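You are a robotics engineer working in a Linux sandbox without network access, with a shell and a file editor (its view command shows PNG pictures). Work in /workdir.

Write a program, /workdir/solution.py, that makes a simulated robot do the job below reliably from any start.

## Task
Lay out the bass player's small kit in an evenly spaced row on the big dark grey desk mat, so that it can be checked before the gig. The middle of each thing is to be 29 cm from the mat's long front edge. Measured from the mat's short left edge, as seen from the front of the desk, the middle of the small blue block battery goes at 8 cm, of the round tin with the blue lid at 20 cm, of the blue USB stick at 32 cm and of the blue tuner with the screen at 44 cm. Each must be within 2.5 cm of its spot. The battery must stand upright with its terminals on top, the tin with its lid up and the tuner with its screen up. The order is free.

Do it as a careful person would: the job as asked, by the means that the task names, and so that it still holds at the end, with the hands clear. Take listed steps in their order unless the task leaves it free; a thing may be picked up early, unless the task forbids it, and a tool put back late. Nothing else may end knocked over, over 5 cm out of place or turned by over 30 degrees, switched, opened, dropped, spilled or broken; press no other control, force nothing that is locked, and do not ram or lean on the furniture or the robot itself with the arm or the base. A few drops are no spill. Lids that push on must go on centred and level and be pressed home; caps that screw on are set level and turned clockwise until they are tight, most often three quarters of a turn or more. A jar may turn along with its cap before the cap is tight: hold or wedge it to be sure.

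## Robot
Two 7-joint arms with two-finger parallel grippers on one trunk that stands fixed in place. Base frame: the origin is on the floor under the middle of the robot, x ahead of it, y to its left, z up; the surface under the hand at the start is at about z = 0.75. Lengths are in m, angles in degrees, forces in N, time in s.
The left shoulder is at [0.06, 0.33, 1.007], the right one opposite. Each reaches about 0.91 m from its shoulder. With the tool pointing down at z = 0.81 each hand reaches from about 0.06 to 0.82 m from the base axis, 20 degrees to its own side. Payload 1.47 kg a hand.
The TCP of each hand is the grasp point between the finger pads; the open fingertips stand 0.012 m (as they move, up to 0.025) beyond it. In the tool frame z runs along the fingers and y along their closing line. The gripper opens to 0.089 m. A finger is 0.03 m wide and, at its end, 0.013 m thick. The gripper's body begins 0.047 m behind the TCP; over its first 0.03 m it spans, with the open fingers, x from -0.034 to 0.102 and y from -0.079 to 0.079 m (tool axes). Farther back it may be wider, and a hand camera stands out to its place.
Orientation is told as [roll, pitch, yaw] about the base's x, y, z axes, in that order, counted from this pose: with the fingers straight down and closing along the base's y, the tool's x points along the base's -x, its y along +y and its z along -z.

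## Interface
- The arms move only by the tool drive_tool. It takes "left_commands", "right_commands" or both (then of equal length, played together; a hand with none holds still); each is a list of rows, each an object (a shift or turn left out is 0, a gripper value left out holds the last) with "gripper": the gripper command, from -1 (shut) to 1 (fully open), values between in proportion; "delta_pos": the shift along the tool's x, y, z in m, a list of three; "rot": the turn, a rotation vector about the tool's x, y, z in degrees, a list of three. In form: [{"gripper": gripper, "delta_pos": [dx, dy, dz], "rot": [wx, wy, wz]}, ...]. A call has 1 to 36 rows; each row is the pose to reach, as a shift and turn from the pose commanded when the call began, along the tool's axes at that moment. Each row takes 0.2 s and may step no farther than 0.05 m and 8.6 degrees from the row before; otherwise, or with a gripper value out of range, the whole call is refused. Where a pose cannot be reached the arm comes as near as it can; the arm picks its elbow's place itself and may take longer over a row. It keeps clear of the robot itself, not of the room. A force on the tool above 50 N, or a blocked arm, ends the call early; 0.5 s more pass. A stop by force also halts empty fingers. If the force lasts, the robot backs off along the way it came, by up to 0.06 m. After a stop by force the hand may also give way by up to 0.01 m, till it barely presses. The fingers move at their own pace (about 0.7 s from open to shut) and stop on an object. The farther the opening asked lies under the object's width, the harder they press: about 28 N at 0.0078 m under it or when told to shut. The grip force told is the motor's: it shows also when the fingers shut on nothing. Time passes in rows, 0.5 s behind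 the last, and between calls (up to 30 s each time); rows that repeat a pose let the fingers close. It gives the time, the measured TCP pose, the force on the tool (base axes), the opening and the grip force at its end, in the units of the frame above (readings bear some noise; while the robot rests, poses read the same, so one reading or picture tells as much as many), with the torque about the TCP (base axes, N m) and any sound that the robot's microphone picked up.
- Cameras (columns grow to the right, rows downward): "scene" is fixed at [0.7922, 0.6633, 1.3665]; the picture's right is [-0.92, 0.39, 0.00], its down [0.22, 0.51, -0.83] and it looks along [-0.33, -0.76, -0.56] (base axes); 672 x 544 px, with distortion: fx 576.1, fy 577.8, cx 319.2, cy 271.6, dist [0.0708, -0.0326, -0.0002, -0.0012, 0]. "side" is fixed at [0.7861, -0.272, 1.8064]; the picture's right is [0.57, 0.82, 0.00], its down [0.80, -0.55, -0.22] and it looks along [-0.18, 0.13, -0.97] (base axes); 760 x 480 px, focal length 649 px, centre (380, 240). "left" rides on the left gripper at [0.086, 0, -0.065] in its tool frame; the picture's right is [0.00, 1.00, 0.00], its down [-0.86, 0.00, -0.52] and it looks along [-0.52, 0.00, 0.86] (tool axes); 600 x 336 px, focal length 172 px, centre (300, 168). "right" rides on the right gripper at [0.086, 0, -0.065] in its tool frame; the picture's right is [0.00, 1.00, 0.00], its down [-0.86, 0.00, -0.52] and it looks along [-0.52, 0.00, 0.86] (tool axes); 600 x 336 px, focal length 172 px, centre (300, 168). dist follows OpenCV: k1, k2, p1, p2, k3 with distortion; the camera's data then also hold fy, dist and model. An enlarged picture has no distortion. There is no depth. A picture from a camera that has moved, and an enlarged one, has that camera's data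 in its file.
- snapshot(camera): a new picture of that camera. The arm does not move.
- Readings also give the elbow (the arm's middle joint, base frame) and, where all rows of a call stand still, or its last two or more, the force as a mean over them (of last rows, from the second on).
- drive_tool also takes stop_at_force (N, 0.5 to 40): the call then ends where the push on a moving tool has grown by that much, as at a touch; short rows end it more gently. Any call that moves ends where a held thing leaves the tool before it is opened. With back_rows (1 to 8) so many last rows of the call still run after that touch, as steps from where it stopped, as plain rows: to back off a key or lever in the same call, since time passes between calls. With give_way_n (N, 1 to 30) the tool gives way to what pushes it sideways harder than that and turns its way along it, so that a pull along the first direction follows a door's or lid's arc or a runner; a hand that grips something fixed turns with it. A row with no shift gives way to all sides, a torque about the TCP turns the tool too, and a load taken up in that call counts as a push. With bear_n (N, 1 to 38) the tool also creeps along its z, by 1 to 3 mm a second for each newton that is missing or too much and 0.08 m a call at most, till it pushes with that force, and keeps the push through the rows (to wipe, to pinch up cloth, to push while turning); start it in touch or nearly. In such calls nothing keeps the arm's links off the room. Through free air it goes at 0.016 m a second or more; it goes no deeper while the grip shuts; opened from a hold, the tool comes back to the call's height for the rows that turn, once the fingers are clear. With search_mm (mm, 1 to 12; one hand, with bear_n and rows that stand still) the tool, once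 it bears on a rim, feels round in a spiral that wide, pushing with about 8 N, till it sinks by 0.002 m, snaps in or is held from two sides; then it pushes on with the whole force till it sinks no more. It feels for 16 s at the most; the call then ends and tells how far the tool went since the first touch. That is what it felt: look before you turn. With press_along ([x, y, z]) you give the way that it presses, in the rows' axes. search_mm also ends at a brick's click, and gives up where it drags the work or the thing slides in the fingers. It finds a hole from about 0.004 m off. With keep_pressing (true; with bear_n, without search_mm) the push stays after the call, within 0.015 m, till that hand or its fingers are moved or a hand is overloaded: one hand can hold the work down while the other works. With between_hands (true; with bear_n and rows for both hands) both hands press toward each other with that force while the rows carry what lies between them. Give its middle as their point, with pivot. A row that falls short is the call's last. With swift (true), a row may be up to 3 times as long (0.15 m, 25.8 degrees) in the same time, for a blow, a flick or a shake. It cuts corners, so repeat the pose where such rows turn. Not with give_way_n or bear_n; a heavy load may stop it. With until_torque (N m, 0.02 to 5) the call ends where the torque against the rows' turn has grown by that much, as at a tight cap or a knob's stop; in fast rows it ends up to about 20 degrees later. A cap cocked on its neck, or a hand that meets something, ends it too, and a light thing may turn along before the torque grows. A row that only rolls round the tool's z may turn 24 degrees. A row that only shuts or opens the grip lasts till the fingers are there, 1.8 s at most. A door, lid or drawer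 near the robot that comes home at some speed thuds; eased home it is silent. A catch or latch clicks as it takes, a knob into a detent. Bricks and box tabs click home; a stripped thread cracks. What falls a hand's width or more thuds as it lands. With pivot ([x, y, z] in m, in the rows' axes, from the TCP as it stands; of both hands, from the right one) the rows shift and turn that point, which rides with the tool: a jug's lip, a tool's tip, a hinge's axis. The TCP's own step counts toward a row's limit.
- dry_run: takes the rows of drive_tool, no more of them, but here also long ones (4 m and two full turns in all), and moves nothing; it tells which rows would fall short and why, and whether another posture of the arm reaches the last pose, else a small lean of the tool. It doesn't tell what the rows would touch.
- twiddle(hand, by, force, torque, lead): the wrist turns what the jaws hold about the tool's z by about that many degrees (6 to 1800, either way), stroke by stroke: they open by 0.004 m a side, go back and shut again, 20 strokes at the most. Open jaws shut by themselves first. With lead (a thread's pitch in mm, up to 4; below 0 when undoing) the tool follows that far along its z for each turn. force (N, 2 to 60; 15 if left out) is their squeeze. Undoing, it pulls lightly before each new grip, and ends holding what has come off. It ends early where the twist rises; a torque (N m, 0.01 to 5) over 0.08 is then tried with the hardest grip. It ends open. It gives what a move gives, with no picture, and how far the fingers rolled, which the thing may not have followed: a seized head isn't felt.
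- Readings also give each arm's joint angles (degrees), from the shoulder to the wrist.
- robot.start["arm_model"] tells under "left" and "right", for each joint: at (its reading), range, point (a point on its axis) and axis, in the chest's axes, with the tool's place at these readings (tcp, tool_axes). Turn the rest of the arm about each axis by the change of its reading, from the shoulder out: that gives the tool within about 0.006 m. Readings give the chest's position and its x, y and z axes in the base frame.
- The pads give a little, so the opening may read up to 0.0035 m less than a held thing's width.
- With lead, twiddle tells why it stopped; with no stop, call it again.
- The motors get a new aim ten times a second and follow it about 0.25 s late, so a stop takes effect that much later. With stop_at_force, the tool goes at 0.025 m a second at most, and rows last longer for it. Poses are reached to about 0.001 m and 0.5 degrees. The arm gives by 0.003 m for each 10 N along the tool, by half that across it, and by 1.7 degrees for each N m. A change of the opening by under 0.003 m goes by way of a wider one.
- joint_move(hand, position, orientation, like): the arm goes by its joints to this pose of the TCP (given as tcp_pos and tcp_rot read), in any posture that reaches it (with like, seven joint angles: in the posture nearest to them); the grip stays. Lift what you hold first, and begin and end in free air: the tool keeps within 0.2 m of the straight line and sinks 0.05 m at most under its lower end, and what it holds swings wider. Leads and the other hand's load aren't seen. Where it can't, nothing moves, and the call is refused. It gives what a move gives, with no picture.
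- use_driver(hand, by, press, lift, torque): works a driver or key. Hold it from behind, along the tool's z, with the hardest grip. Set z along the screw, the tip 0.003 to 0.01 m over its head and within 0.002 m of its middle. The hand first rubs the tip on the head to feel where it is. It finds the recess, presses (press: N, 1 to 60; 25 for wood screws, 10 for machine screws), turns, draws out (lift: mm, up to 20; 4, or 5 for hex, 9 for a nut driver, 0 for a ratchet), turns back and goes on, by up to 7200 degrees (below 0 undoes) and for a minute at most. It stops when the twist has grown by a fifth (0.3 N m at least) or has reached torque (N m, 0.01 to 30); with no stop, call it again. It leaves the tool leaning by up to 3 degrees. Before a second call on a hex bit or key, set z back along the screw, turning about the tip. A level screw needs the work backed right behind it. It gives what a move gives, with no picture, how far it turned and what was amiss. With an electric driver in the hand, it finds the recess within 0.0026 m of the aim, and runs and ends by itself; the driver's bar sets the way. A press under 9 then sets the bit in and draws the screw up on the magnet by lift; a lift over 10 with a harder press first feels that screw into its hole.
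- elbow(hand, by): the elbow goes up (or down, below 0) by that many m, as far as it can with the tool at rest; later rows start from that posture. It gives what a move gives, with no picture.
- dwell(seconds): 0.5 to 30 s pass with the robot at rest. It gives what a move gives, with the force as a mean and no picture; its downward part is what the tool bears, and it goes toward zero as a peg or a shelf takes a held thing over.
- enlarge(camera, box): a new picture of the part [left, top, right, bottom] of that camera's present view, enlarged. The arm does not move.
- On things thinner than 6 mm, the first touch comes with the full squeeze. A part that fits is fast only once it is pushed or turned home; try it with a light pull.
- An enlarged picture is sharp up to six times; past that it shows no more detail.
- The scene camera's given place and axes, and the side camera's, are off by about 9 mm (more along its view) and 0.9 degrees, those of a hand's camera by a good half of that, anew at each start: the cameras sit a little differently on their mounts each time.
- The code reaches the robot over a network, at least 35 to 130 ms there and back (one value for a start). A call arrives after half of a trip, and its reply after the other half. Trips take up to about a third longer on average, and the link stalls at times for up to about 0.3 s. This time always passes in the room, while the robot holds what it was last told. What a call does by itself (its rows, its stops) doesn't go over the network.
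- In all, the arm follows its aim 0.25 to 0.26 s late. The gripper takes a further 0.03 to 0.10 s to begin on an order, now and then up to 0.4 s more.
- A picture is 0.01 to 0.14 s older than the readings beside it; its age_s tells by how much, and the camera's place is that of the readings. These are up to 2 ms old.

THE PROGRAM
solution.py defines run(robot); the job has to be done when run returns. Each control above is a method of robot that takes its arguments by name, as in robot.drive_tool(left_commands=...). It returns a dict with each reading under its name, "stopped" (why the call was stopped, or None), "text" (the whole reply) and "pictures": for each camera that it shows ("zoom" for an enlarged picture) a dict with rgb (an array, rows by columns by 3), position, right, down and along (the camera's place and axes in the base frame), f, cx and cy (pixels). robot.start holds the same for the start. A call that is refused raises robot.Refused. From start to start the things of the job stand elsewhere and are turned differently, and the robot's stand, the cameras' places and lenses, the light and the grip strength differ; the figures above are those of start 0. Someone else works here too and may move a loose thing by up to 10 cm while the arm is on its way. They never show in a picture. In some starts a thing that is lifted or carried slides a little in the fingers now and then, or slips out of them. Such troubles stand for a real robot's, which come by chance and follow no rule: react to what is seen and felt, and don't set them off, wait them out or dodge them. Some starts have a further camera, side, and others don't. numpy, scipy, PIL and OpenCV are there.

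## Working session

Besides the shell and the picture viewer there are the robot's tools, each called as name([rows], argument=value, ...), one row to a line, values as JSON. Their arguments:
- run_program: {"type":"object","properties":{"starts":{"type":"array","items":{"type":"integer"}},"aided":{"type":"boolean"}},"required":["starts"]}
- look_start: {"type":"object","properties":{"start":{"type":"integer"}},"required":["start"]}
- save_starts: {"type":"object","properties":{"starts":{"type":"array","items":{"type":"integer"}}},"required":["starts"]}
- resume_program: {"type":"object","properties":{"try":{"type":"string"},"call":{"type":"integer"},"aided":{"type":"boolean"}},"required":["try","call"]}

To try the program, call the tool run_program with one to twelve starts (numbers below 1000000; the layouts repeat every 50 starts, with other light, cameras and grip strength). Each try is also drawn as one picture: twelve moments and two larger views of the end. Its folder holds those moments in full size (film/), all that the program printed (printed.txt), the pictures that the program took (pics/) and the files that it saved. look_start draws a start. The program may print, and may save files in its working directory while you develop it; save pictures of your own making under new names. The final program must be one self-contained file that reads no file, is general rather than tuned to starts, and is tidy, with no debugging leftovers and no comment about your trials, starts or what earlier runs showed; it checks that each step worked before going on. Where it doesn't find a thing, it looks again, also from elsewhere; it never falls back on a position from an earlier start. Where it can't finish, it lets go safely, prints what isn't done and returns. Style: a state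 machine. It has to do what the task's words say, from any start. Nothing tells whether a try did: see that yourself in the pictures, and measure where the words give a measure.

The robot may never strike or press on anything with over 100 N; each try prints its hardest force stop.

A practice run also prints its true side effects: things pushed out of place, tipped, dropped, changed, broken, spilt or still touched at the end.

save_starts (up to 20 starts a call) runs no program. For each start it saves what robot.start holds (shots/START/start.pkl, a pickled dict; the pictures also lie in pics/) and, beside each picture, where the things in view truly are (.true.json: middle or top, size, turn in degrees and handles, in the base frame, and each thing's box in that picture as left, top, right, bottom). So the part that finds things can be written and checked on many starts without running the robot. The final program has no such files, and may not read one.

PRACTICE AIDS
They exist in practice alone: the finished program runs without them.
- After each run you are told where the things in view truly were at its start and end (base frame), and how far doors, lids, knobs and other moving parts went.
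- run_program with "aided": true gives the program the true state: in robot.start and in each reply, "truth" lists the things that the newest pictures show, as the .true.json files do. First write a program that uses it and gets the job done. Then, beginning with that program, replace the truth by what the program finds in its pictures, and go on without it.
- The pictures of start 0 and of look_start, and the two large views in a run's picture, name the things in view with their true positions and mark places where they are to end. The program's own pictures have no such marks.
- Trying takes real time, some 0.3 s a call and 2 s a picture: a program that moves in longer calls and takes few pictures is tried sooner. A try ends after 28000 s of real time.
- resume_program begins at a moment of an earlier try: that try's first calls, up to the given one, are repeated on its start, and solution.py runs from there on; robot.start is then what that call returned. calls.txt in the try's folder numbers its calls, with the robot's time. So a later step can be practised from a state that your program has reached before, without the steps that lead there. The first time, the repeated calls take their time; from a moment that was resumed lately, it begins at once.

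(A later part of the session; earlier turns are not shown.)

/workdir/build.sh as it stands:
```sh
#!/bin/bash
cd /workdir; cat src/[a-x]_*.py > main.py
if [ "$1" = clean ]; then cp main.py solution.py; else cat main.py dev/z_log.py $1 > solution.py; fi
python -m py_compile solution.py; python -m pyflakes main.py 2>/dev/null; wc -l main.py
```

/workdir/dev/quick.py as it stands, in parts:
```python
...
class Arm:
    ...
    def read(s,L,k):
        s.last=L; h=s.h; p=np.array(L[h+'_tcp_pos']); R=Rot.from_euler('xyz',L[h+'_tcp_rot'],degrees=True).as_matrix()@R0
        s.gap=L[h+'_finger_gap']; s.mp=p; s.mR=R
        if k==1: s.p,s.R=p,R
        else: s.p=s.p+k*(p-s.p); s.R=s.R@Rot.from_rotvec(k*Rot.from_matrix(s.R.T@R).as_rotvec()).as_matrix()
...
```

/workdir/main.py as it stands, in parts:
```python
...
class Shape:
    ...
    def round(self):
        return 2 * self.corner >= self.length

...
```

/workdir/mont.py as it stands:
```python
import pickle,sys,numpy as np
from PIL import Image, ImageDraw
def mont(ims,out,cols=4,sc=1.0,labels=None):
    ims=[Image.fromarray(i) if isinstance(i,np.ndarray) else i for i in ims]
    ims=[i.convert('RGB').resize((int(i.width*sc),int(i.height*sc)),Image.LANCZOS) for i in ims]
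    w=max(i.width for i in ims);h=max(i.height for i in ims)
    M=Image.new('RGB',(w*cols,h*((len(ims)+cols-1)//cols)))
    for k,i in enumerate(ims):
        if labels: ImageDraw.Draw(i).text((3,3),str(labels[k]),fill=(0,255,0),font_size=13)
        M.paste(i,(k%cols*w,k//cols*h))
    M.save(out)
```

```bash
cd /workdir && python -c "
from PIL import Image, ImageDraw
n=['174_left','175_zoom','180_right','181_zoom','185_zoom','188_right','189_zoom','191_right','192_zoom','194_right','201_right','203_right']
W=Image.new('RGB',(1800,336*4))
for i,k in enumerate(n):
    im=Image.open(f'runs/016_start33/pics/{k}.png').convert('RGB').resize((600,336)); ImageDraw.Draw(im).text((5,5),k,fill='lime'); W.paste(im,(600*(i%3),336*(i//3)))
W.save('v/a.png')"; cat runs/016_start33/pics/185_zoom.json
```

```text
{"position": [0.6586, 0.0717, 0.8678], "right": [0.9998, -0.0193, 0.0026], "down": [-0.0178, -0.8535, 0.5207], "along": [-0.0078, -0.5208, -0.8537], "f": 257.5, "cx": 300.0, "cy": 132.0, "age_s": 0.105}
```

View /workdir/v/a.png

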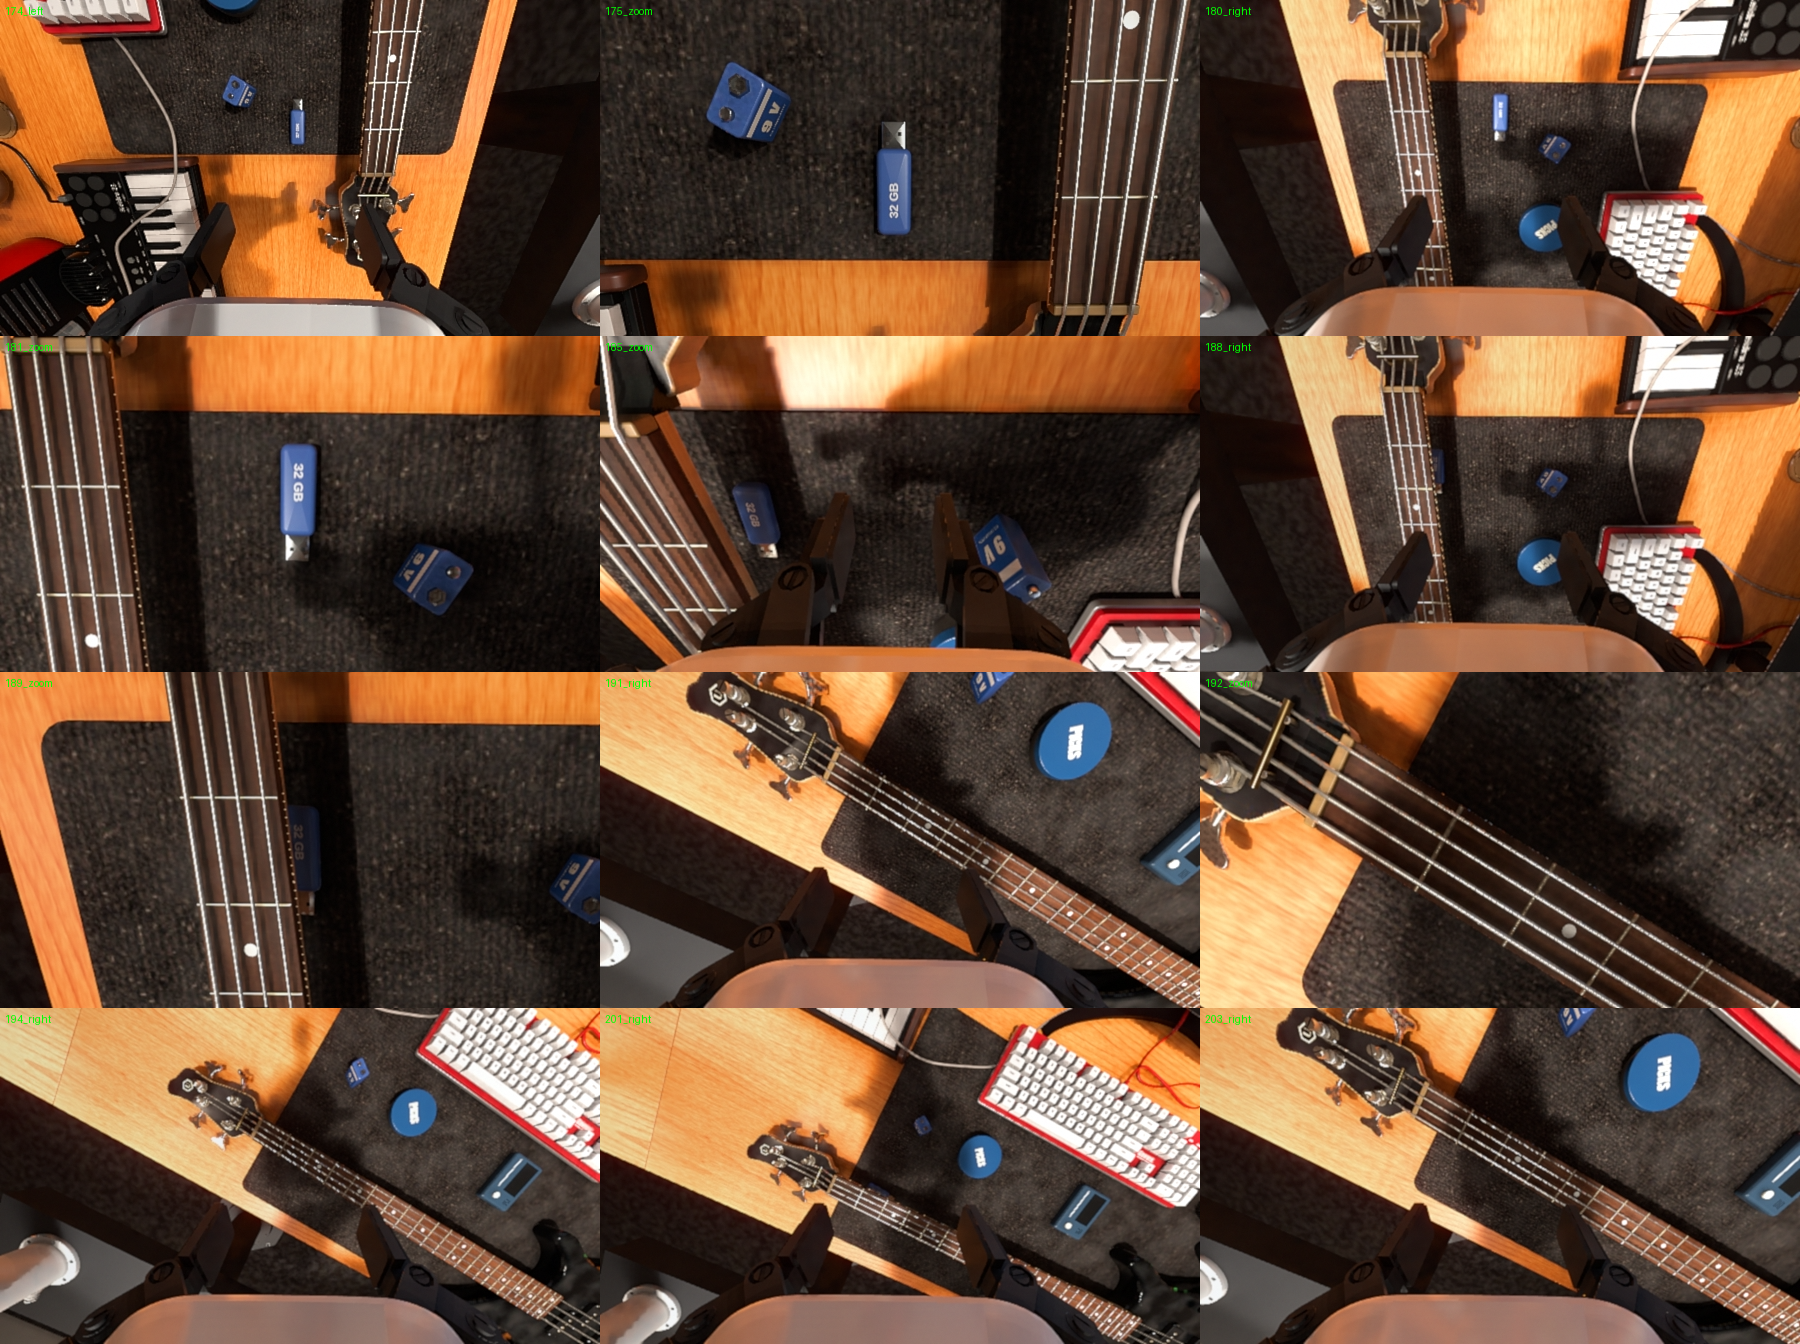

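```bash
cd /workdir && cp main.py main_v016.py && cp -r src src_v016 && cat > /tmp/dist.py <<'E'
import re,glob,numpy as np
for d in sorted(glob.glob('runs/01[0-5]_start*')):
    try: L=open(d+'/log.txt').read().split('\n')
    except: continue
    last={};out=[];st='';moved=set();n=0;corner=None
    for l in L:
        m=re.match(r'  mat Mat\(corner=array\(\[(.*?)\]',l)
        if m: corner=np.array(m[1].split(','),float)
        if re.match('[A-Z]',l):
            st=l.split()[0]
            if st=='REACH': n+=1
            if st in('CARRY',) : last.pop(' '.join(l.split()[1:-1]),None)
        m=re.match(r'  est (.*?) \[(.*?)\]',l)
        if m:
            p=np.array(m[2].split(),float)
            if m[1] in last and np.linalg.norm(p-last[m[1]])>0.025 and corner is not None: out.append('%s#%d %s->%s'%(m[1][:3],n,((last[m[1]]-corner)*100).round().astype(int),((p-corner)*100).round().astype(int)))
            last[m[1]]=p
    print(d[5:],' | '.join(out))
E
python /tmp/dist.py; cat dev/topple.py; cat dev/off.py
```

```text
010_start0 
011_start1 
011_start10 tun#2 [22 -8]->[ 24 -15]
011_start13 
011_start22 tun#2 [10 32]->[15 29]
011_start4 USB#5 [29  7]->[26  8]
011_start7 
012_start2 
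012_start3 
012_start5 
012_start6 
012_start7 
012_start8 
013_start11 USB#1 [29  7]->[31 14] | bat#3 [28 21]->[29 -4]
013_start7 bat#5 [28 20]->[27 -4]
013_start9 bat#4 [29 17]->[26 -5] | USB#11 [31  9]->[27  9]
014_start11 tun#1 [14 29]->[ 5 27] | bat#4 [28 21]->[26  5] | tun#7 [ 5 27]->[ 7 30]
014_start12 bat#7 [30 20]->[24 10]
014_start14 bat#6 [30 20]->[23 -2]
014_start9 bat#4 [29 17]->[27 13] | bat#5 [27 13]->[26 16]
015_start15 USB#4 [31  8]->[31 16]
015_start16 
015_start17 tun#2 [17 30]->[ 7 28]
015_start18 
015_start19 
015_start20 
015_start21 USB#2 [29  7]->[24 15]
015_start23 
015_start24 
015_start25 

# dev: drop the battery, tilted, somewhere on its first trip
_carry=Job.carry
_plain=plain_grips
FORCE=[None]
def plain_grips(shape):
    return [g for g in _plain(shape) if FORCE[0] is None or shape!=STANDING_BATTERY or g.pick.turn==FORCE[0]]
_choose=Job.choose
def choose(self):
    if not hasattr(self,'rng'):
        self.rng=np.random.default_rng(int(abs(self.robot.start['left_tcp_pos'][0])*1e4)); FORCE[0]=self.rng.choice([0,90,90])
    return _choose(self)
Job.choose=choose
def carry(self):
    if self.kind=='battery' and not hasattr(self,'dropped'):
        self.dropped=True; FORCE[0]=None; rng=self.rng
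        route=self.planner(self.kind).route(self.move,self.arm.pose,self.move.end)
        n=int(rng.uniform(.05,1)*len(route))+1
        self.arm.follow(route[:1],.015); self.arm.follow(route[1:n+1],.03)
        p=self.arm.pose.copy(); p[3]+=rng.uniform(-30,30); p[4]=p[4]+rng.choice([35,-35]); p[2]+=.01
        self.arm.follow([self.arm.within_reach(p)]); self.arm.set_gap(.06)
        log('  TROUBLE dropped on purpose')
        raise Trouble('dropped on purpose')
    return _carry(self)
Job.carry=carry
_tm=terminal_marks
def terminal_marks(v,b):
    r=_tm(v,b); log('  marks',r,round(b.yaw)); return r
import sys,glob,pickle,time,json,os
sys.path[:0]=['/workdir']
from mont import mont
src=''.join(open(f).read() for f in sorted(glob.glob('/workdir/src/[a-x]_*.py')))
exec(compile(src,'main','exec'))
np.set_printoptions(precision=3,suppress=True,linewidth=200)
def load(f): return pickle.load(open(f,'rb'))
NAME={'chromatic tuner':'tuner','pick tin':'tin','usb stick':'USB stick','block battery':'battery'}
def tr(d):
    t=d['truth']; t=t['things'] if isinstance(t,dict) else t
    return {NAME.get(x['name'],x['name']):x for x in t or []}
def show(h): return cv2.applyColorMap(np.uint8(np.clip(h/.075,0,1)*255),cv2.COLORMAP_VIRIDIS)[::-1,::-1,::-1].copy()
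def view_of(f):
    x=load(f); c=Camera(); d=os.path.dirname(f)
    y=x
    if x['mat'] is None:
        y=[z for z in map(load,sorted(glob.glob(d+'/*_%s.pkl'%x['hand']))) if z['mat']][0]
    c.mount,c.neutral=y['mount'],y['neutral']
    return View(x['pic'],c),Mat(*y['mat']),{n:Thing(SHAPES[n][t[0]],*t[1:]) for n,t in x['things'].items()},x
```

```bash
cd /workdir && python -c "
from PIL import Image
import json
a=Image.open('runs/016_start33/pics/185_zoom.png').convert('RGB').crop((0,30,300,336)).resize((900,918),Image.LANCZOS).point(lambda v:255*(v/255)**0.6)
a.save('v/a.png')
for k in ['189_zoom','192_zoom']: print(open(f'runs/016_start33/pics/{k}.json').read())
"
```

```text
{"position": [0.6573, -0.0148, 0.9836], "right": [0.9999, -0.0167, -0.0009], "down": [-0.0157, -0.9593, 0.2818], "along": [-0.0056, -0.2817, -0.9595], "f": 427.3, "cx": 459.3, "cy": 268.8, "age_s": 0.111}
{"position": [0.5792, -0.0261, 0.9837], "right": [0.5069, -0.862, -0.0013], "down": [-0.8273, -0.487, 0.2798], "along": [-0.2418, -0.1408, -0.96], "f": 429.2, "cx": 300.0, "cy": 293.0, "age_s": 0.093}
```

View /workdir/v/a.png

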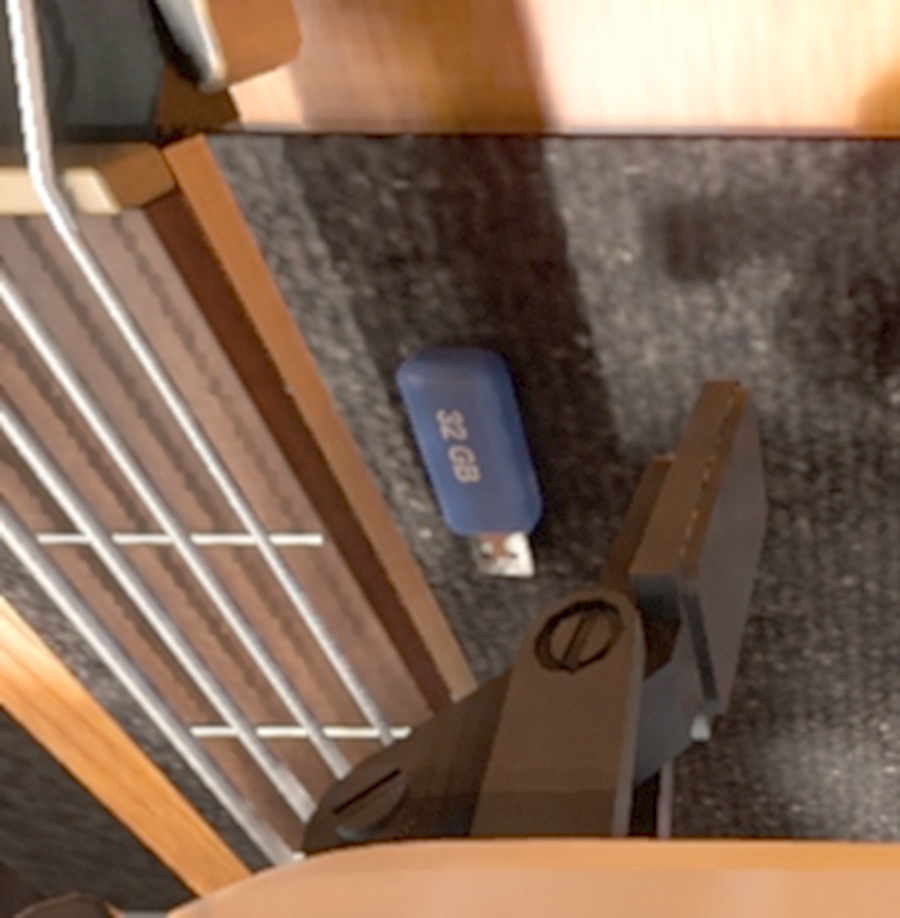

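```bash
cd /workdir && ./build.sh
```

```text
1378 main.py
```

run_program(starts=[76,77,78,79,83,87,89,133,57,60,63,72], aided=true)

```text
start 76: the program ran to its end; ended at 256 s after 135 calls; force stops 0; side effects: none; picture: runs/017_start76/film.png
truly, at the start (base frame, m): block battery middle [0.676, 0.236, 0.774], turned -146.0 degrees; desk mat top [0.66, -0.25, 0.755], turned -90.0 degrees; pick tin middle [0.65, 0.32, 0.76], turned -90.0 degrees; usb stick middle [0.68, 0.1, 0.754], turned -90.0 degrees; chromatic tuner middle [0.49, 0.303, 0.758], turned -90.0 degrees; e string middle [0.486, -0.392, 0.81], slid to -0.0 (shut 0.0, open 0.002); a string middle [0.501, -0.391, 0.81], slid to -0.0 (shut 0.0, open 0.002); d string middle [0.515, -0.39, 0.81], slid to 0.0 (shut 0.0, open 0.002); e tuning key middle [0.458, 0.099, 0.773], turned to -0.0 degrees (shut 0.0, open 540.0); g string middle [0.529, -0.389, 0.81], slid to 0.0 (shut 0.0, open 0.002); g tuning key middle [0.569, 0.107, 0.773], turned to 0.0 degrees (shut 0.0, open 540.0); a tuning key middle [0.469, 0.151, 0.773], turned to -0.0 degrees (shut 0.0, open 540.0); ribbed desk mat middle [0.622, -0.371, 0.752], turned -91.0 degrees; d tuning key middle [0.556, 0.162, 0.773], turned to 0.0 degrees (shut 0.0, open 540.0); control key middle [0.769, -0.135, 0.782], slid to -0.0 (shut 0.0, open 0.004); system key middle [0.769, -0.159, 0.782], slid to -0.0 (shut 0.0, open 0.004)
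truly, at the end (base frame, m): block battery middle [0.672, -0.049, 0.779], turned 179.0 degrees; desk mat top [0.66, -0.25, 0.755], turned -90.0 degrees; pick tin middle [0.672, -0.169, 0.765], turned -103.0 degrees; usb stick middle [0.668, -0.288, 0.759], turned 179.0 degrees; chromatic tuner middle [0.667, -0.409, 0.763], turned 179.0 degrees; bass guitar middle [0.509, -0.349, 0.783], turned -91.0 degrees; neck pickup knob middle [0.608, -0.722, 0.805], turned to 300.0 degrees (shut 0.0, open 300.0); guitar pick middle [0.417, -0.746, 0.798], turned -160.0 degrees; guitar pick middle [0.615, -0.762, 0.798], turned 90.0 degrees; pick middle [0.651, 0.686, 0.751], turned 112.0 degrees; a string middle [0.501, -0.391, 0.81], slid to -0.0 (shut 0.0, open 0.002); d string middle [0.515, -0.39, 0.81], slid to 0.0 (shut 0.0, open 0.002); e string middle [0.486, -0.392, 0.81], slid to -0.0 (shut 0.0, open 0.002); g string middle [0.529, -0.389, 0.81], slid to 0.0 (shut 0.0, open 0.002); primary mouse button middle [0.717, -0.711, 0.777], slid to -0.0 (shut 0.0, open 0.001); pick middle [0.685, 0.709, 0.751], turned 9.0 degrees
truly, parts that move: e string slides from 0 (shut) to 2 (open) mm: -0 at the start, -0 to -0 on the way, -0 at the end; a string slides from 0 (shut) to 2 (open) mm: -0 at the start, -0 to -0 on the way, -0 at the end; d string slides from 0 (shut) to 2 (open) mm: 0 at the start, 0 to 0 on the way, 0 at the end; e tuning key turns from 0 (shut) to 540 (open) degrees: -0 at the start, -0 to -0 on the way, -0 at the end; g string slides from 0 (shut) to 2 (open) mm: 0 at the start, 0 to 0 on the way, 0 at the end; g tuning key turns from 0 (shut) to 540 (open) degrees: 0 at the start, 0 to 0 on the way, 0 at the end; a tuning key turns from 0 (shut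) to 540 (open) degrees: -0 at the start, -0 to -0 on the way, -0 at the end; d tuning key turns from 0 (shut) to 540 (open) degrees: 0 at the start, 0 to 0 on the way, 0 at the end
The tuner is 43.8 cm from the mat's left edge and 28.6 cm from its front edge.
The USB stick is 31.7 cm from the mat's left edge and 28.5 cm from its front edge.
The tin is 19.8 cm from the mat's left edge and 28.6 cm from its front edge.
The battery is 7.7 cm from the mat's left edge and 28.3 cm from its front edge.

start 77: the program ran to its end; ended at 261 s after 139 calls; force stops 0; side effects: none; picture: runs/017_start77/film.png
truly, at the start (base frame, m): block battery middle [0.694, 0.203, 0.774], turned 110.0 degrees; desk mat top [0.66, -0.3, 0.755], turned -90.0 degrees; pick tin middle [0.65, 0.27, 0.76], turned -90.0 degrees; usb stick middle [0.68, 0.05, 0.754], turned -90.0 degrees; chromatic tuner middle [0.54, 0.286, 0.758], turned -90.0 degrees; e string middle [0.486, -0.442, 0.81], slid to -0.0 (shut 0.0, open 0.002); a string middle [0.501, -0.441, 0.81], slid to -0.0 (shut 0.0, open 0.002); d string middle [0.515, -0.44, 0.81], slid to 0.0 (shut 0.0, open 0.002); g string middle [0.529, -0.439, 0.81], slid to 0.0 (shut 0.0, open 0.002); ribbed desk mat middle [0.622, -0.422, 0.752], turned -91.0 degrees; space bar middle [0.769, -0.304, 0.782], slid to -0.0 (shut 0.0, open 0.004); alt key middle [0.769, -0.233, 0.782], slid to -0.0 (shut 0.0, open 0.004); pick middle [0.651, 0.635, 0.751], turned 112.0 degrees; system key middle [0.769, -0.209, 0.782], slid to -0.0 (shut 0.0, open 0.004); second alt key middle [0.769, -0.375, 0.782], slid to -0.0 (shut 0.0, open 0.004); control key middle [0.769, -0.185, 0.782], slid to -0.0 (shut 0.0, open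 0.004)
truly, at the end (base frame, m): block battery middle [0.669, -0.099, 0.779], turned 179.0 degrees; desk mat top [0.66, -0.3, 0.755], turned -90.0 degrees; pick tin middle [0.668, -0.218, 0.765], turned -78.0 degrees; usb stick middle [0.668, -0.338, 0.759], turned 179.0 degrees; chromatic tuner middle [0.667, -0.458, 0.763], turned -151.0 degrees; bass guitar middle [0.508, -0.399, 0.783], turned -91.0 degrees; d string middle [0.515, -0.44, 0.81], slid to 0.0 (shut 0.0, open 0.002); a string middle [0.501, -0.441, 0.81], slid to -0.0 (shut 0.0, open 0.002); g string middle [0.529, -0.439, 0.81], slid to 0.0 (shut 0.0, open 0.002); e string middle [0.486, -0.442, 0.81], slid to -0.0 (shut 0.0, open 0.002); neck pickup knob middle [0.608, -0.772, 0.805], turned to 300.0 degrees (shut 0.0, open 300.0); pick middle [0.651, 0.635, 0.751], turned 112.0 degrees; guitar pick middle [0.417, -0.796, 0.798], turned -160.0 degrees; guitar pick middle [0.615, -0.812, 0.798], turned 90.0 degrees; tuner power button middle [0.63, -0.462, 0.775], slid to -0.0 (shut 0.0, open 0.002); pick middle [0.685, 0.658, 0.751], turned 9.0 degrees
truly, parts that move: e string slides from 0 (shut) to 2 (open) mm: -0 at the start, -0 to -0 on the way, -0 at the end; a string slides from 0 (shut) to 2 (open) mm: -0 at the start, -0 to -0 on the way, -0 at the end; d string slides from 0 (shut) to 2 (open) mm: 0 at the start, 0 to 0 on the way, 0 at the end; g string slides from 0 (shut) to 2 (open) mm: 0 at the start, 0 to 0 on the way, 0 at the end; space bar slides from 0 (shut) to 4 (open) mm: -0 at the start, -0 to -0 on the way, -0 at the end; alt key slides from 0 (shut) to 4 (open) mm: -0 at the start, -0 to -0 on the way, -0 at the end; system key slides from 0 (shut) to 4 (open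) mm: -0 at the start, -0 to -0 on the way, -0 at the end; second alt key slides from 0 (shut) to 4 (open) mm: -0 at the start, -0 to -0 on the way, -0 at the end
CARRY: stopped in row 17 (right hand): the held thing left the tool; the commanded pose is now the measured one
The tuner is 43.6 cm from the mat's left edge and 28.6 cm from its front edge.
The USB stick is 31.6 cm from the mat's left edge and 28.5 cm from its front edge.
The tin is 19.6 cm from the mat's left edge and 28.3 cm from its front edge.
The battery is 7.7 cm from the mat's left edge and 28.1 cm from its front edge.

start 78: the program ran to its end; ended at 287 s after 154 calls; force stops 0; side effects: none; picture: runs/017_start78/film.png
truly, at the start (base frame, m): block battery middle [0.685, 0.301, 0.774], turned -27.0 degrees; desk mat top [0.66, -0.2, 0.755], turned -90.0 degrees; pick tin middle [0.65, 0.37, 0.76], turned -90.0 degrees; usb stick middle [0.68, 0.15, 0.754], turned -90.0 degrees; chromatic tuner middle [0.555, 0.383, 0.758], turned -90.0 degrees; a tuning key middle [0.469, 0.201, 0.773], turned to -0.0 degrees (shut 0.0, open 540.0); d tuning key middle [0.556, 0.212, 0.773], turned to 0.0 degrees (shut 0.0, open 540.0); e tuning key middle [0.458, 0.149, 0.773], turned to -0.0 degrees (shut 0.0, open 540.0); g tuning key middle [0.569, 0.157, 0.773], turned to 0.0 degrees (shut 0.0, open 540.0); tuner power button middle [0.541, 0.349, 0.77], slid to -0.0 (shut 0.0, open 0.002); e string middle [0.486, -0.342, 0.81], slid to -0.0 (shut 0.0, open 0.002); a string middle [0.501, -0.341, 0.81], slid to -0.0 (shut 0.0, open 0.002); d string middle [0.515, -0.34, 0.81], slid to 0.0 (shut 0.0, open 0.002); g string middle [0.529, -0.339, 0.81], slid to 0.0 (shut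 0.0, open 0.002); pick tin lid middle [0.65, 0.37, 0.769], turned -90.0 degrees; ribbed desk mat middle [0.622, -0.322, 0.752], turned -91.0 degrees
truly, at the end (base frame, m): block battery middle [0.67, 0.002, 0.779], turned -1.0 degrees; desk mat top [0.66, -0.2, 0.755], turned -90.0 degrees; pick tin middle [0.67, -0.118, 0.765], turned -76.0 degrees; usb stick middle [0.668, -0.239, 0.759], turned 178.0 degrees; chromatic tuner middle [0.667, -0.358, 0.763], turned 179.0 degrees; neck pickup knob middle [0.608, -0.672, 0.805], turned to 300.0 degrees (shut 0.0, open 300.0); bass guitar middle [0.508, -0.299, 0.783], turned -91.0 degrees; guitar pick middle [0.417, -0.696, 0.798], turned -160.0 degrees; guitar pick middle [0.615, -0.712, 0.798], turned 90.0 degrees; bridge pickup knob middle [0.628, -0.748, 0.805], turned to 300.0 degrees (shut 0.0, open 300.0); tone knob middle [0.603, -0.775, 0.805], turned to 300.0 degrees (shut 0.0, open 300.0); primary mouse button middle [0.717, -0.661, 0.777], slid to -0.0 (shut 0.0, open 0.001); scroll wheel middle [0.73, -0.664, 0.777], turned to 0.0 degrees (shut 0.0, open 360.0); computer mouse middle [0.716, -0.692, 0.774], turned 64.0 degrees; secondary mouse button middle [0.74, -0.672, 0.777], slid to -0.0 (shut 0.0, open 0.001); a string middle [0.501, -0.341, 0.81], slid to -0.0 (shut 0.0, open 0.002)
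truly, parts that move: a tuning key turns from 0 (shut) to 540 (open) degrees: -0 at the start, -0 to -0 on the way, -0 at the end; d tuning key turns from 0 (shut) to 540 (open) degrees: 0 at the start, 0 to 0 on the way, 0 at the end; e tuning key turns from 0 (shut) to 540 (open) degrees: -0 at the start, -0 to -0 on the way, -0 at the end; g tuning key turns from 0 (shut) to 540 (open) degrees: 0 at the start, 0 to 0 on the way, 0 at the end; tuner power button slides from 0 (shut) to 2 (open) mm: -0 at the start, -0 to -0 on the way, -0 at the end; e string slides from 0 (shut) to 2 (open) mm: -0 at the start, -0 to -0 on the way, -0 at the end; a string slides from 0 (shut) to 2 (open) mm: -0 at the start, -0 to -0 on the way, -0 at the end; d string slides from 0 (shut) to 2 (open) mm: 0 at the start, 0 to 0 on the way, 0 at the end
The tuner is 43.6 cm from the mat's left edge and 28.5 cm from its front edge.
The USB stick is 31.7 cm from the mat's left edge and 28.4 cm from its front edge.
The tin is 19.6 cm from the mat's left edge and 28.4 cm from its front edge.
The battery is 7.7 cm from the mat's left edge and 28.2 cm from its front edge.

start 79: the program ran to its end; ended at 303 s after 173 calls; force stops 0; side effects: none; picture: runs/017_start79/film.png
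truly, at the start (base frame, m): block battery middle [0.674, 0.239, 0.774], turned -168.0 degrees; desk mat top [0.66, -0.25, 0.755], turned -90.0 degrees; pick tin middle [0.65, 0.32, 0.76], turned -90.0 degrees; usb stick middle [0.68, 0.1, 0.754], turned -90.0 degrees; chromatic tuner middle [0.56, 0.31, 0.758], turned -90.0 degrees; a tuning key middle [0.469, 0.151, 0.773], turned to -0.0 degrees (shut 0.0, open 540.0); e string middle [0.486, -0.392, 0.81], slid to -0.0 (shut 0.0, open 0.002); a string middle [0.501, -0.391, 0.81], slid to -0.0 (shut 0.0, open 0.002); e tuning key middle [0.458, 0.099, 0.773], turned to -0.0 degrees (shut 0.0, open 540.0); d string middle [0.515, -0.39, 0.81], slid to 0.0 (shut 0.0, open 0.002); g string middle [0.529, -0.389, 0.81], slid to 0.0 (shut 0.0, open 0.002); tuner power button middle [0.546, 0.276, 0.77], slid to -0.0 (shut 0.0, open 0.002); d tuning key middle [0.556, 0.162, 0.773], turned to 0.0 degrees (shut 0.0, open 540.0); g tuning key middle [0.569, 0.107, 0.773], turned to 0.0 degrees (shut 0.0, open 540.0); pick tin lid middle [0.65, 0.32, 0.769], turned -90.0 degrees; ribbed desk mat middle [0.622, -0.372, 0.752], turned -91.0 degrees
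truly, at the end (base frame, m): block battery middle [0.671, -0.049, 0.779], turned 179.0 degrees; desk mat top [0.66, -0.25, 0.755], turned -90.0 degrees; pick tin middle [0.67, -0.17, 0.765], turned -91.0 degrees; usb stick middle [0.668, -0.289, 0.759], turned -1.0 degrees; chromatic tuner middle [0.668, -0.408, 0.763], turned 179.0 degrees; bass guitar middle [0.508, -0.349, 0.783], turned -91.0 degrees; neck pickup knob middle [0.608, -0.722, 0.805], turned to 300.0 degrees (shut 0.0, open 300.0); guitar pick middle [0.417, -0.746, 0.798], turned -160.0 degrees; guitar pick middle [0.615, -0.762, 0.798], turned 90.0 degrees; bridge pickup knob middle [0.628, -0.798, 0.805], turned to 300.0 degrees (shut 0.0, open 300.0); tone knob middle [0.603, -0.825, 0.805], turned to 300.0 degrees (shut 0.0, open 300.0); a string middle [0.501, -0.391, 0.81], slid to -0.0 (shut 0.0, open 0.002); d string middle [0.515, -0.39, 0.81], slid to 0.0 (shut 0.0, open 0.002); e string middle [0.486, -0.392, 0.81], slid to -0.0 (shut 0.0, open 0.002); g string middle [0.529, -0.389, 0.81], slid to 0.0 (shut 0.0, open 0.002); primary mouse button middle [0.717, -0.711, 0.777], slid to -0.0 (shut 0.0, open 0.001)
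truly, parts that move: a tuning key turns from 0 (shut) to 540 (open) degrees: -0 at the start, -0 to -0 on the way, -0 at the end; e string slides from 0 (shut) to 2 (open) mm: -0 at the start, -0 to -0 on the way, -0 at the end; a string slides from 0 (shut) to 2 (open) mm: -0 at the start, -0 to -0 on the way, -0 at the end; e tuning key turns from 0 (shut) to 540 (open) degrees: -0 at the start, -0 to -0 on the way, -0 at the end; d string slides from 0 (shut) to 2 (open) mm: 0 at the start, 0 to 0 on the way, 0 at the end; g string slides from 0 (shut) to 2 (open) mm: 0 at the start, 0 to 0 on the way, 0 at the end; tuner power button slides from 0 (shut) to 2 (open) mm: -0 at the start, -0 to -0 on the way, -0 at the end; d tuning key turns from 0 (shut) to 540 (open) degrees: 0 at the start, 0 to 0 on the way, 0 at the end
The tuner is 43.7 cm from the mat's left edge and 28.7 cm from its front edge.
The USB stick is 31.8 cm from the mat's left edge and 28.5 cm from its front edge.
The tin is 19.9 cm from the mat's left edge and 28.4 cm from its front edge.
The battery is 7.8 cm from the mat's left edge and 28.3 cm from its front edge.

start 83: the program ran to its end; ended at 344 s after 202 calls; force stops 0; side effects: none; picture: runs/017_start83/film.png
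truly, at the start (base frame, m): block battery middle [0.73, 0.2, 0.774], turned -90.0 degrees; desk mat top [0.71, -0.25, 0.755], turned -90.0 degrees; pick tin middle [0.7, 0.32, 0.76], turned -90.0 degrees; usb stick middle [0.73, 0.1, 0.754], turned -90.0 degrees; chromatic tuner middle [0.56, 0.3, 0.758], turned -90.0 degrees; e string middle [0.536, -0.392, 0.81], slid to -0.0 (shut 0.0, open 0.002); a string middle [0.551, -0.391, 0.81], slid to -0.0 (shut 0.0, open 0.002); d string middle [0.565, -0.39, 0.81], slid to 0.0 (shut 0.0, open 0.002); g string middle [0.579, -0.389, 0.81], slid to 0.0 (shut 0.0, open 0.002); a tuning key middle [0.519, 0.151, 0.773], turned to -0.0 degrees (shut 0.0, open 540.0); e tuning key middle [0.508, 0.099, 0.773], turned to -0.0 degrees (shut 0.0, open 540.0); tuner power button middle [0.546, 0.266, 0.77], slid to -0.0 (shut 0.0, open 0.002); d tuning key middle [0.606, 0.162, 0.773], turned to 0.0 degrees (shut 0.0, open 540.0); ribbed desk mat middle [0.672, -0.372, 0.752], turned -91.0 degrees; g tuning key middle [0.619, 0.107, 0.773], turned to 0.0 degrees (shut 0.0, open 540.0); space bar middle [0.819, -0.254, 0.782], slid to -0.0 (shut 0.0, open 0.004)
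truly, at the end (base frame, m): block battery middle [0.721, -0.049, 0.779], turned -17.0 degrees; desk mat top [0.71, -0.25, 0.755], turned -90.0 degrees; pick tin middle [0.72, -0.169, 0.765], turned -137.0 degrees; usb stick middle [0.717, -0.288, 0.759], turned -1.0 degrees; chromatic tuner middle [0.717, -0.408, 0.763], turned 179.0 degrees; bass guitar middle [0.558, -0.349, 0.783], turned -91.0 degrees; guitar pick middle [0.467, -0.746, 0.798], turned -160.0 degrees; neck pickup knob middle [0.658, -0.722, 0.805], turned to 300.0 degrees (shut 0.0, open 300.0); guitar pick middle [0.665, -0.762, 0.798], turned 90.0 degrees; e string middle [0.536, -0.392, 0.81], slid to -0.0 (shut 0.0, open 0.002); a string middle [0.551, -0.391, 0.81], slid to -0.0 (shut 0.0, open 0.002); d string middle [0.565, -0.39, 0.81], slid to 0.0 (shut 0.0, open 0.002); g string middle [0.579, -0.389, 0.81], slid to 0.0 (shut 0.0, open 0.002); pick middle [0.701, 0.685, 0.751], turned 112.0 degrees; primary mouse button middle [0.767, -0.711, 0.777], slid to -0.0 (shut 0.0, open 0.001); pick middle [0.735, 0.708, 0.751], turned 9.0 degrees
truly, parts that move: e string slides from 0 (shut) to 2 (open) mm: -0 at the start, -0 to -0 on the way, -0 at the end; a string slides from 0 (shut) to 2 (open) mm: -0 at the start, -0 to -0 on the way, -0 at the end; d string slides from 0 (shut) to 2 (open) mm: 0 at the start, 0 to 0 on the way, 0 at the end; g string slides from 0 (shut) to 2 (open) mm: 0 at the start, 0 to 0 on the way, 0 at the end; a tuning key turns from 0 (shut) to 540 (open) degrees: -0 at the start, -0 to -0 on the way, -0 at the end; e tuning key turns from 0 (shut) to 540 (open) degrees: -0 at the start, -0 to -0 on the way, -0 at the end; tuner power button slides from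 0 (shut) to 2 (open) mm: -0 at the start, -0 to -0 on the way, -0 at the end; d tuning key turns from 0 (shut) to 540 (open) degrees: 0 at the start, 0 to 0 on the way, 0 at the end
The tuner is 43.7 cm from the mat's left edge and 28.6 cm from its front edge.
The USB stick is 31.7 cm from the mat's left edge and 28.4 cm from its front edge.
The tin is 19.7 cm from the mat's left edge and 28.4 cm from its front edge.
The battery is 7.7 cm from the mat's left edge and 28.2 cm from its front edge.

start 87: the program ran to its end; ended at 298 s after 168 calls; force stops 0; side effects: none; picture: runs/017_start87/film.png
truly, at the start (base frame, m): block battery middle [0.73, 0.15, 0.774], turned -90.0 degrees; desk mat top [0.71, -0.3, 0.755], turned -90.0 degrees; pick tin middle [0.7, 0.27, 0.76], turned -90.0 degrees; usb stick middle [0.73, 0.05, 0.754], turned -90.0 degrees; chromatic tuner middle [0.6, 0.264, 0.758], turned -90.0 degrees; e tuning key middle [0.508, 0.049, 0.773], turned to -0.0 degrees (shut 0.0, open 540.0); pick middle [0.701, 0.635, 0.751], turned 112.0 degrees; e string middle [0.536, -0.442, 0.81], slid to -0.0 (shut 0.0, open 0.002); a string middle [0.551, -0.441, 0.81], slid to -0.0 (shut 0.0, open 0.002); d string middle [0.565, -0.44, 0.81], slid to 0.0 (shut 0.0, open 0.002); g string middle [0.579, -0.439, 0.81], slid to 0.0 (shut 0.0, open 0.002); pick middle [0.735, 0.658, 0.751], turned 9.0 degrees; slop bowl middle [0.72, 0.805, 0.779], turned -90.0 degrees; a tuning key middle [0.519, 0.101, 0.773], turned to -0.0 degrees (shut 0.0, open 540.0); g tuning key middle [0.619, 0.057, 0.773], turned to 0.0 degrees (shut 0.0, open 540.0); d tuning key middle [0.606, 0.112, 0.773], turned to 0.0 degrees (shut 0.0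, open 540.0)
truly, at the end (base frame, m): block battery middle [0.72, -0.098, 0.779], turned -121.0 degrees; desk mat top [0.71, -0.3, 0.755], turned -90.0 degrees; pick tin middle [0.719, -0.218, 0.765], turned -137.0 degrees; usb stick middle [0.718, -0.338, 0.759], turned -1.0 degrees; chromatic tuner middle [0.717, -0.458, 0.763], turned -166.0 degrees; bass guitar middle [0.558, -0.399, 0.783], turned -91.0 degrees; e string middle [0.536, -0.442, 0.81], slid to -0.0 (shut 0.0, open 0.002); a string middle [0.551, -0.441, 0.81], slid to -0.0 (shut 0.0, open 0.002); d string middle [0.565, -0.44, 0.81], slid to 0.0 (shut 0.0, open 0.002); g string middle [0.579, -0.439, 0.81], slid to 0.0 (shut 0.0, open 0.002); guitar pick middle [0.467, -0.796, 0.798], turned -160.0 degrees; neck pickup knob middle [0.658, -0.772, 0.805], turned to 300.0 degrees (shut 0.0, open 300.0); guitar pick middle [0.665, -0.812, 0.798], turned 90.0 degrees; tuner power button middle [0.68, -0.452, 0.775], slid to -0.0 (shut 0.0, open 0.002); bridge pickup knob middle [0.678, -0.848, 0.805], turned to 300.0 degrees (shut 0.0, open 300.0); tone knob middle [0.653, -0.875, 0.805], turned to 300.0 degrees (shut 0.0, open 300.0)
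truly, parts that move: e tuning key turns from 0 (shut) to 540 (open) degrees: -0 at the start, -0 to -0 on the way, -0 at the end; e string slides from 0 (shut) to 2 (open) mm: -0 at the start, -0 to -0 on the way, -0 at the end; a string slides from 0 (shut) to 2 (open) mm: -0 at the start, -0 to -0 on the way, -0 at the end; d string slides from 0 (shut) to 2 (open) mm: 0 at the start, 0 to 0 on the way, 0 at the end; g string slides from 0 (shut) to 2 (open) mm: 0 at the start, 0 to 0 on the way, 0 at the end; a tuning key turns from 0 (shut) to 540 (open) degrees: -0 at the start, -0 to -0 on the way, -0 at the end; g tuning key turns from 0 (shut) to 540 (open) degrees: 0 at the start, 0 to 0 on the way, 0 at the end; d tuning key turns from 0 (shut) to 540 (open) degrees: 0 at the start, 0 to 0 on the way, 0 at the end
The tuner is 43.6 cm from the mat's left edge and 28.6 cm from its front edge.
The USB stick is 31.6 cm from the mat's left edge and 28.5 cm from its front edge.
The tin is 19.7 cm from the mat's left edge and 28.3 cm from its front edge.
The battery is 7.7 cm from the mat's left edge and 28.1 cm from its front edge.

start 89: the program ran to its end; ended at 280 s after 155 calls; force stops 0; side effects: none; picture: runs/017_start89/film.png
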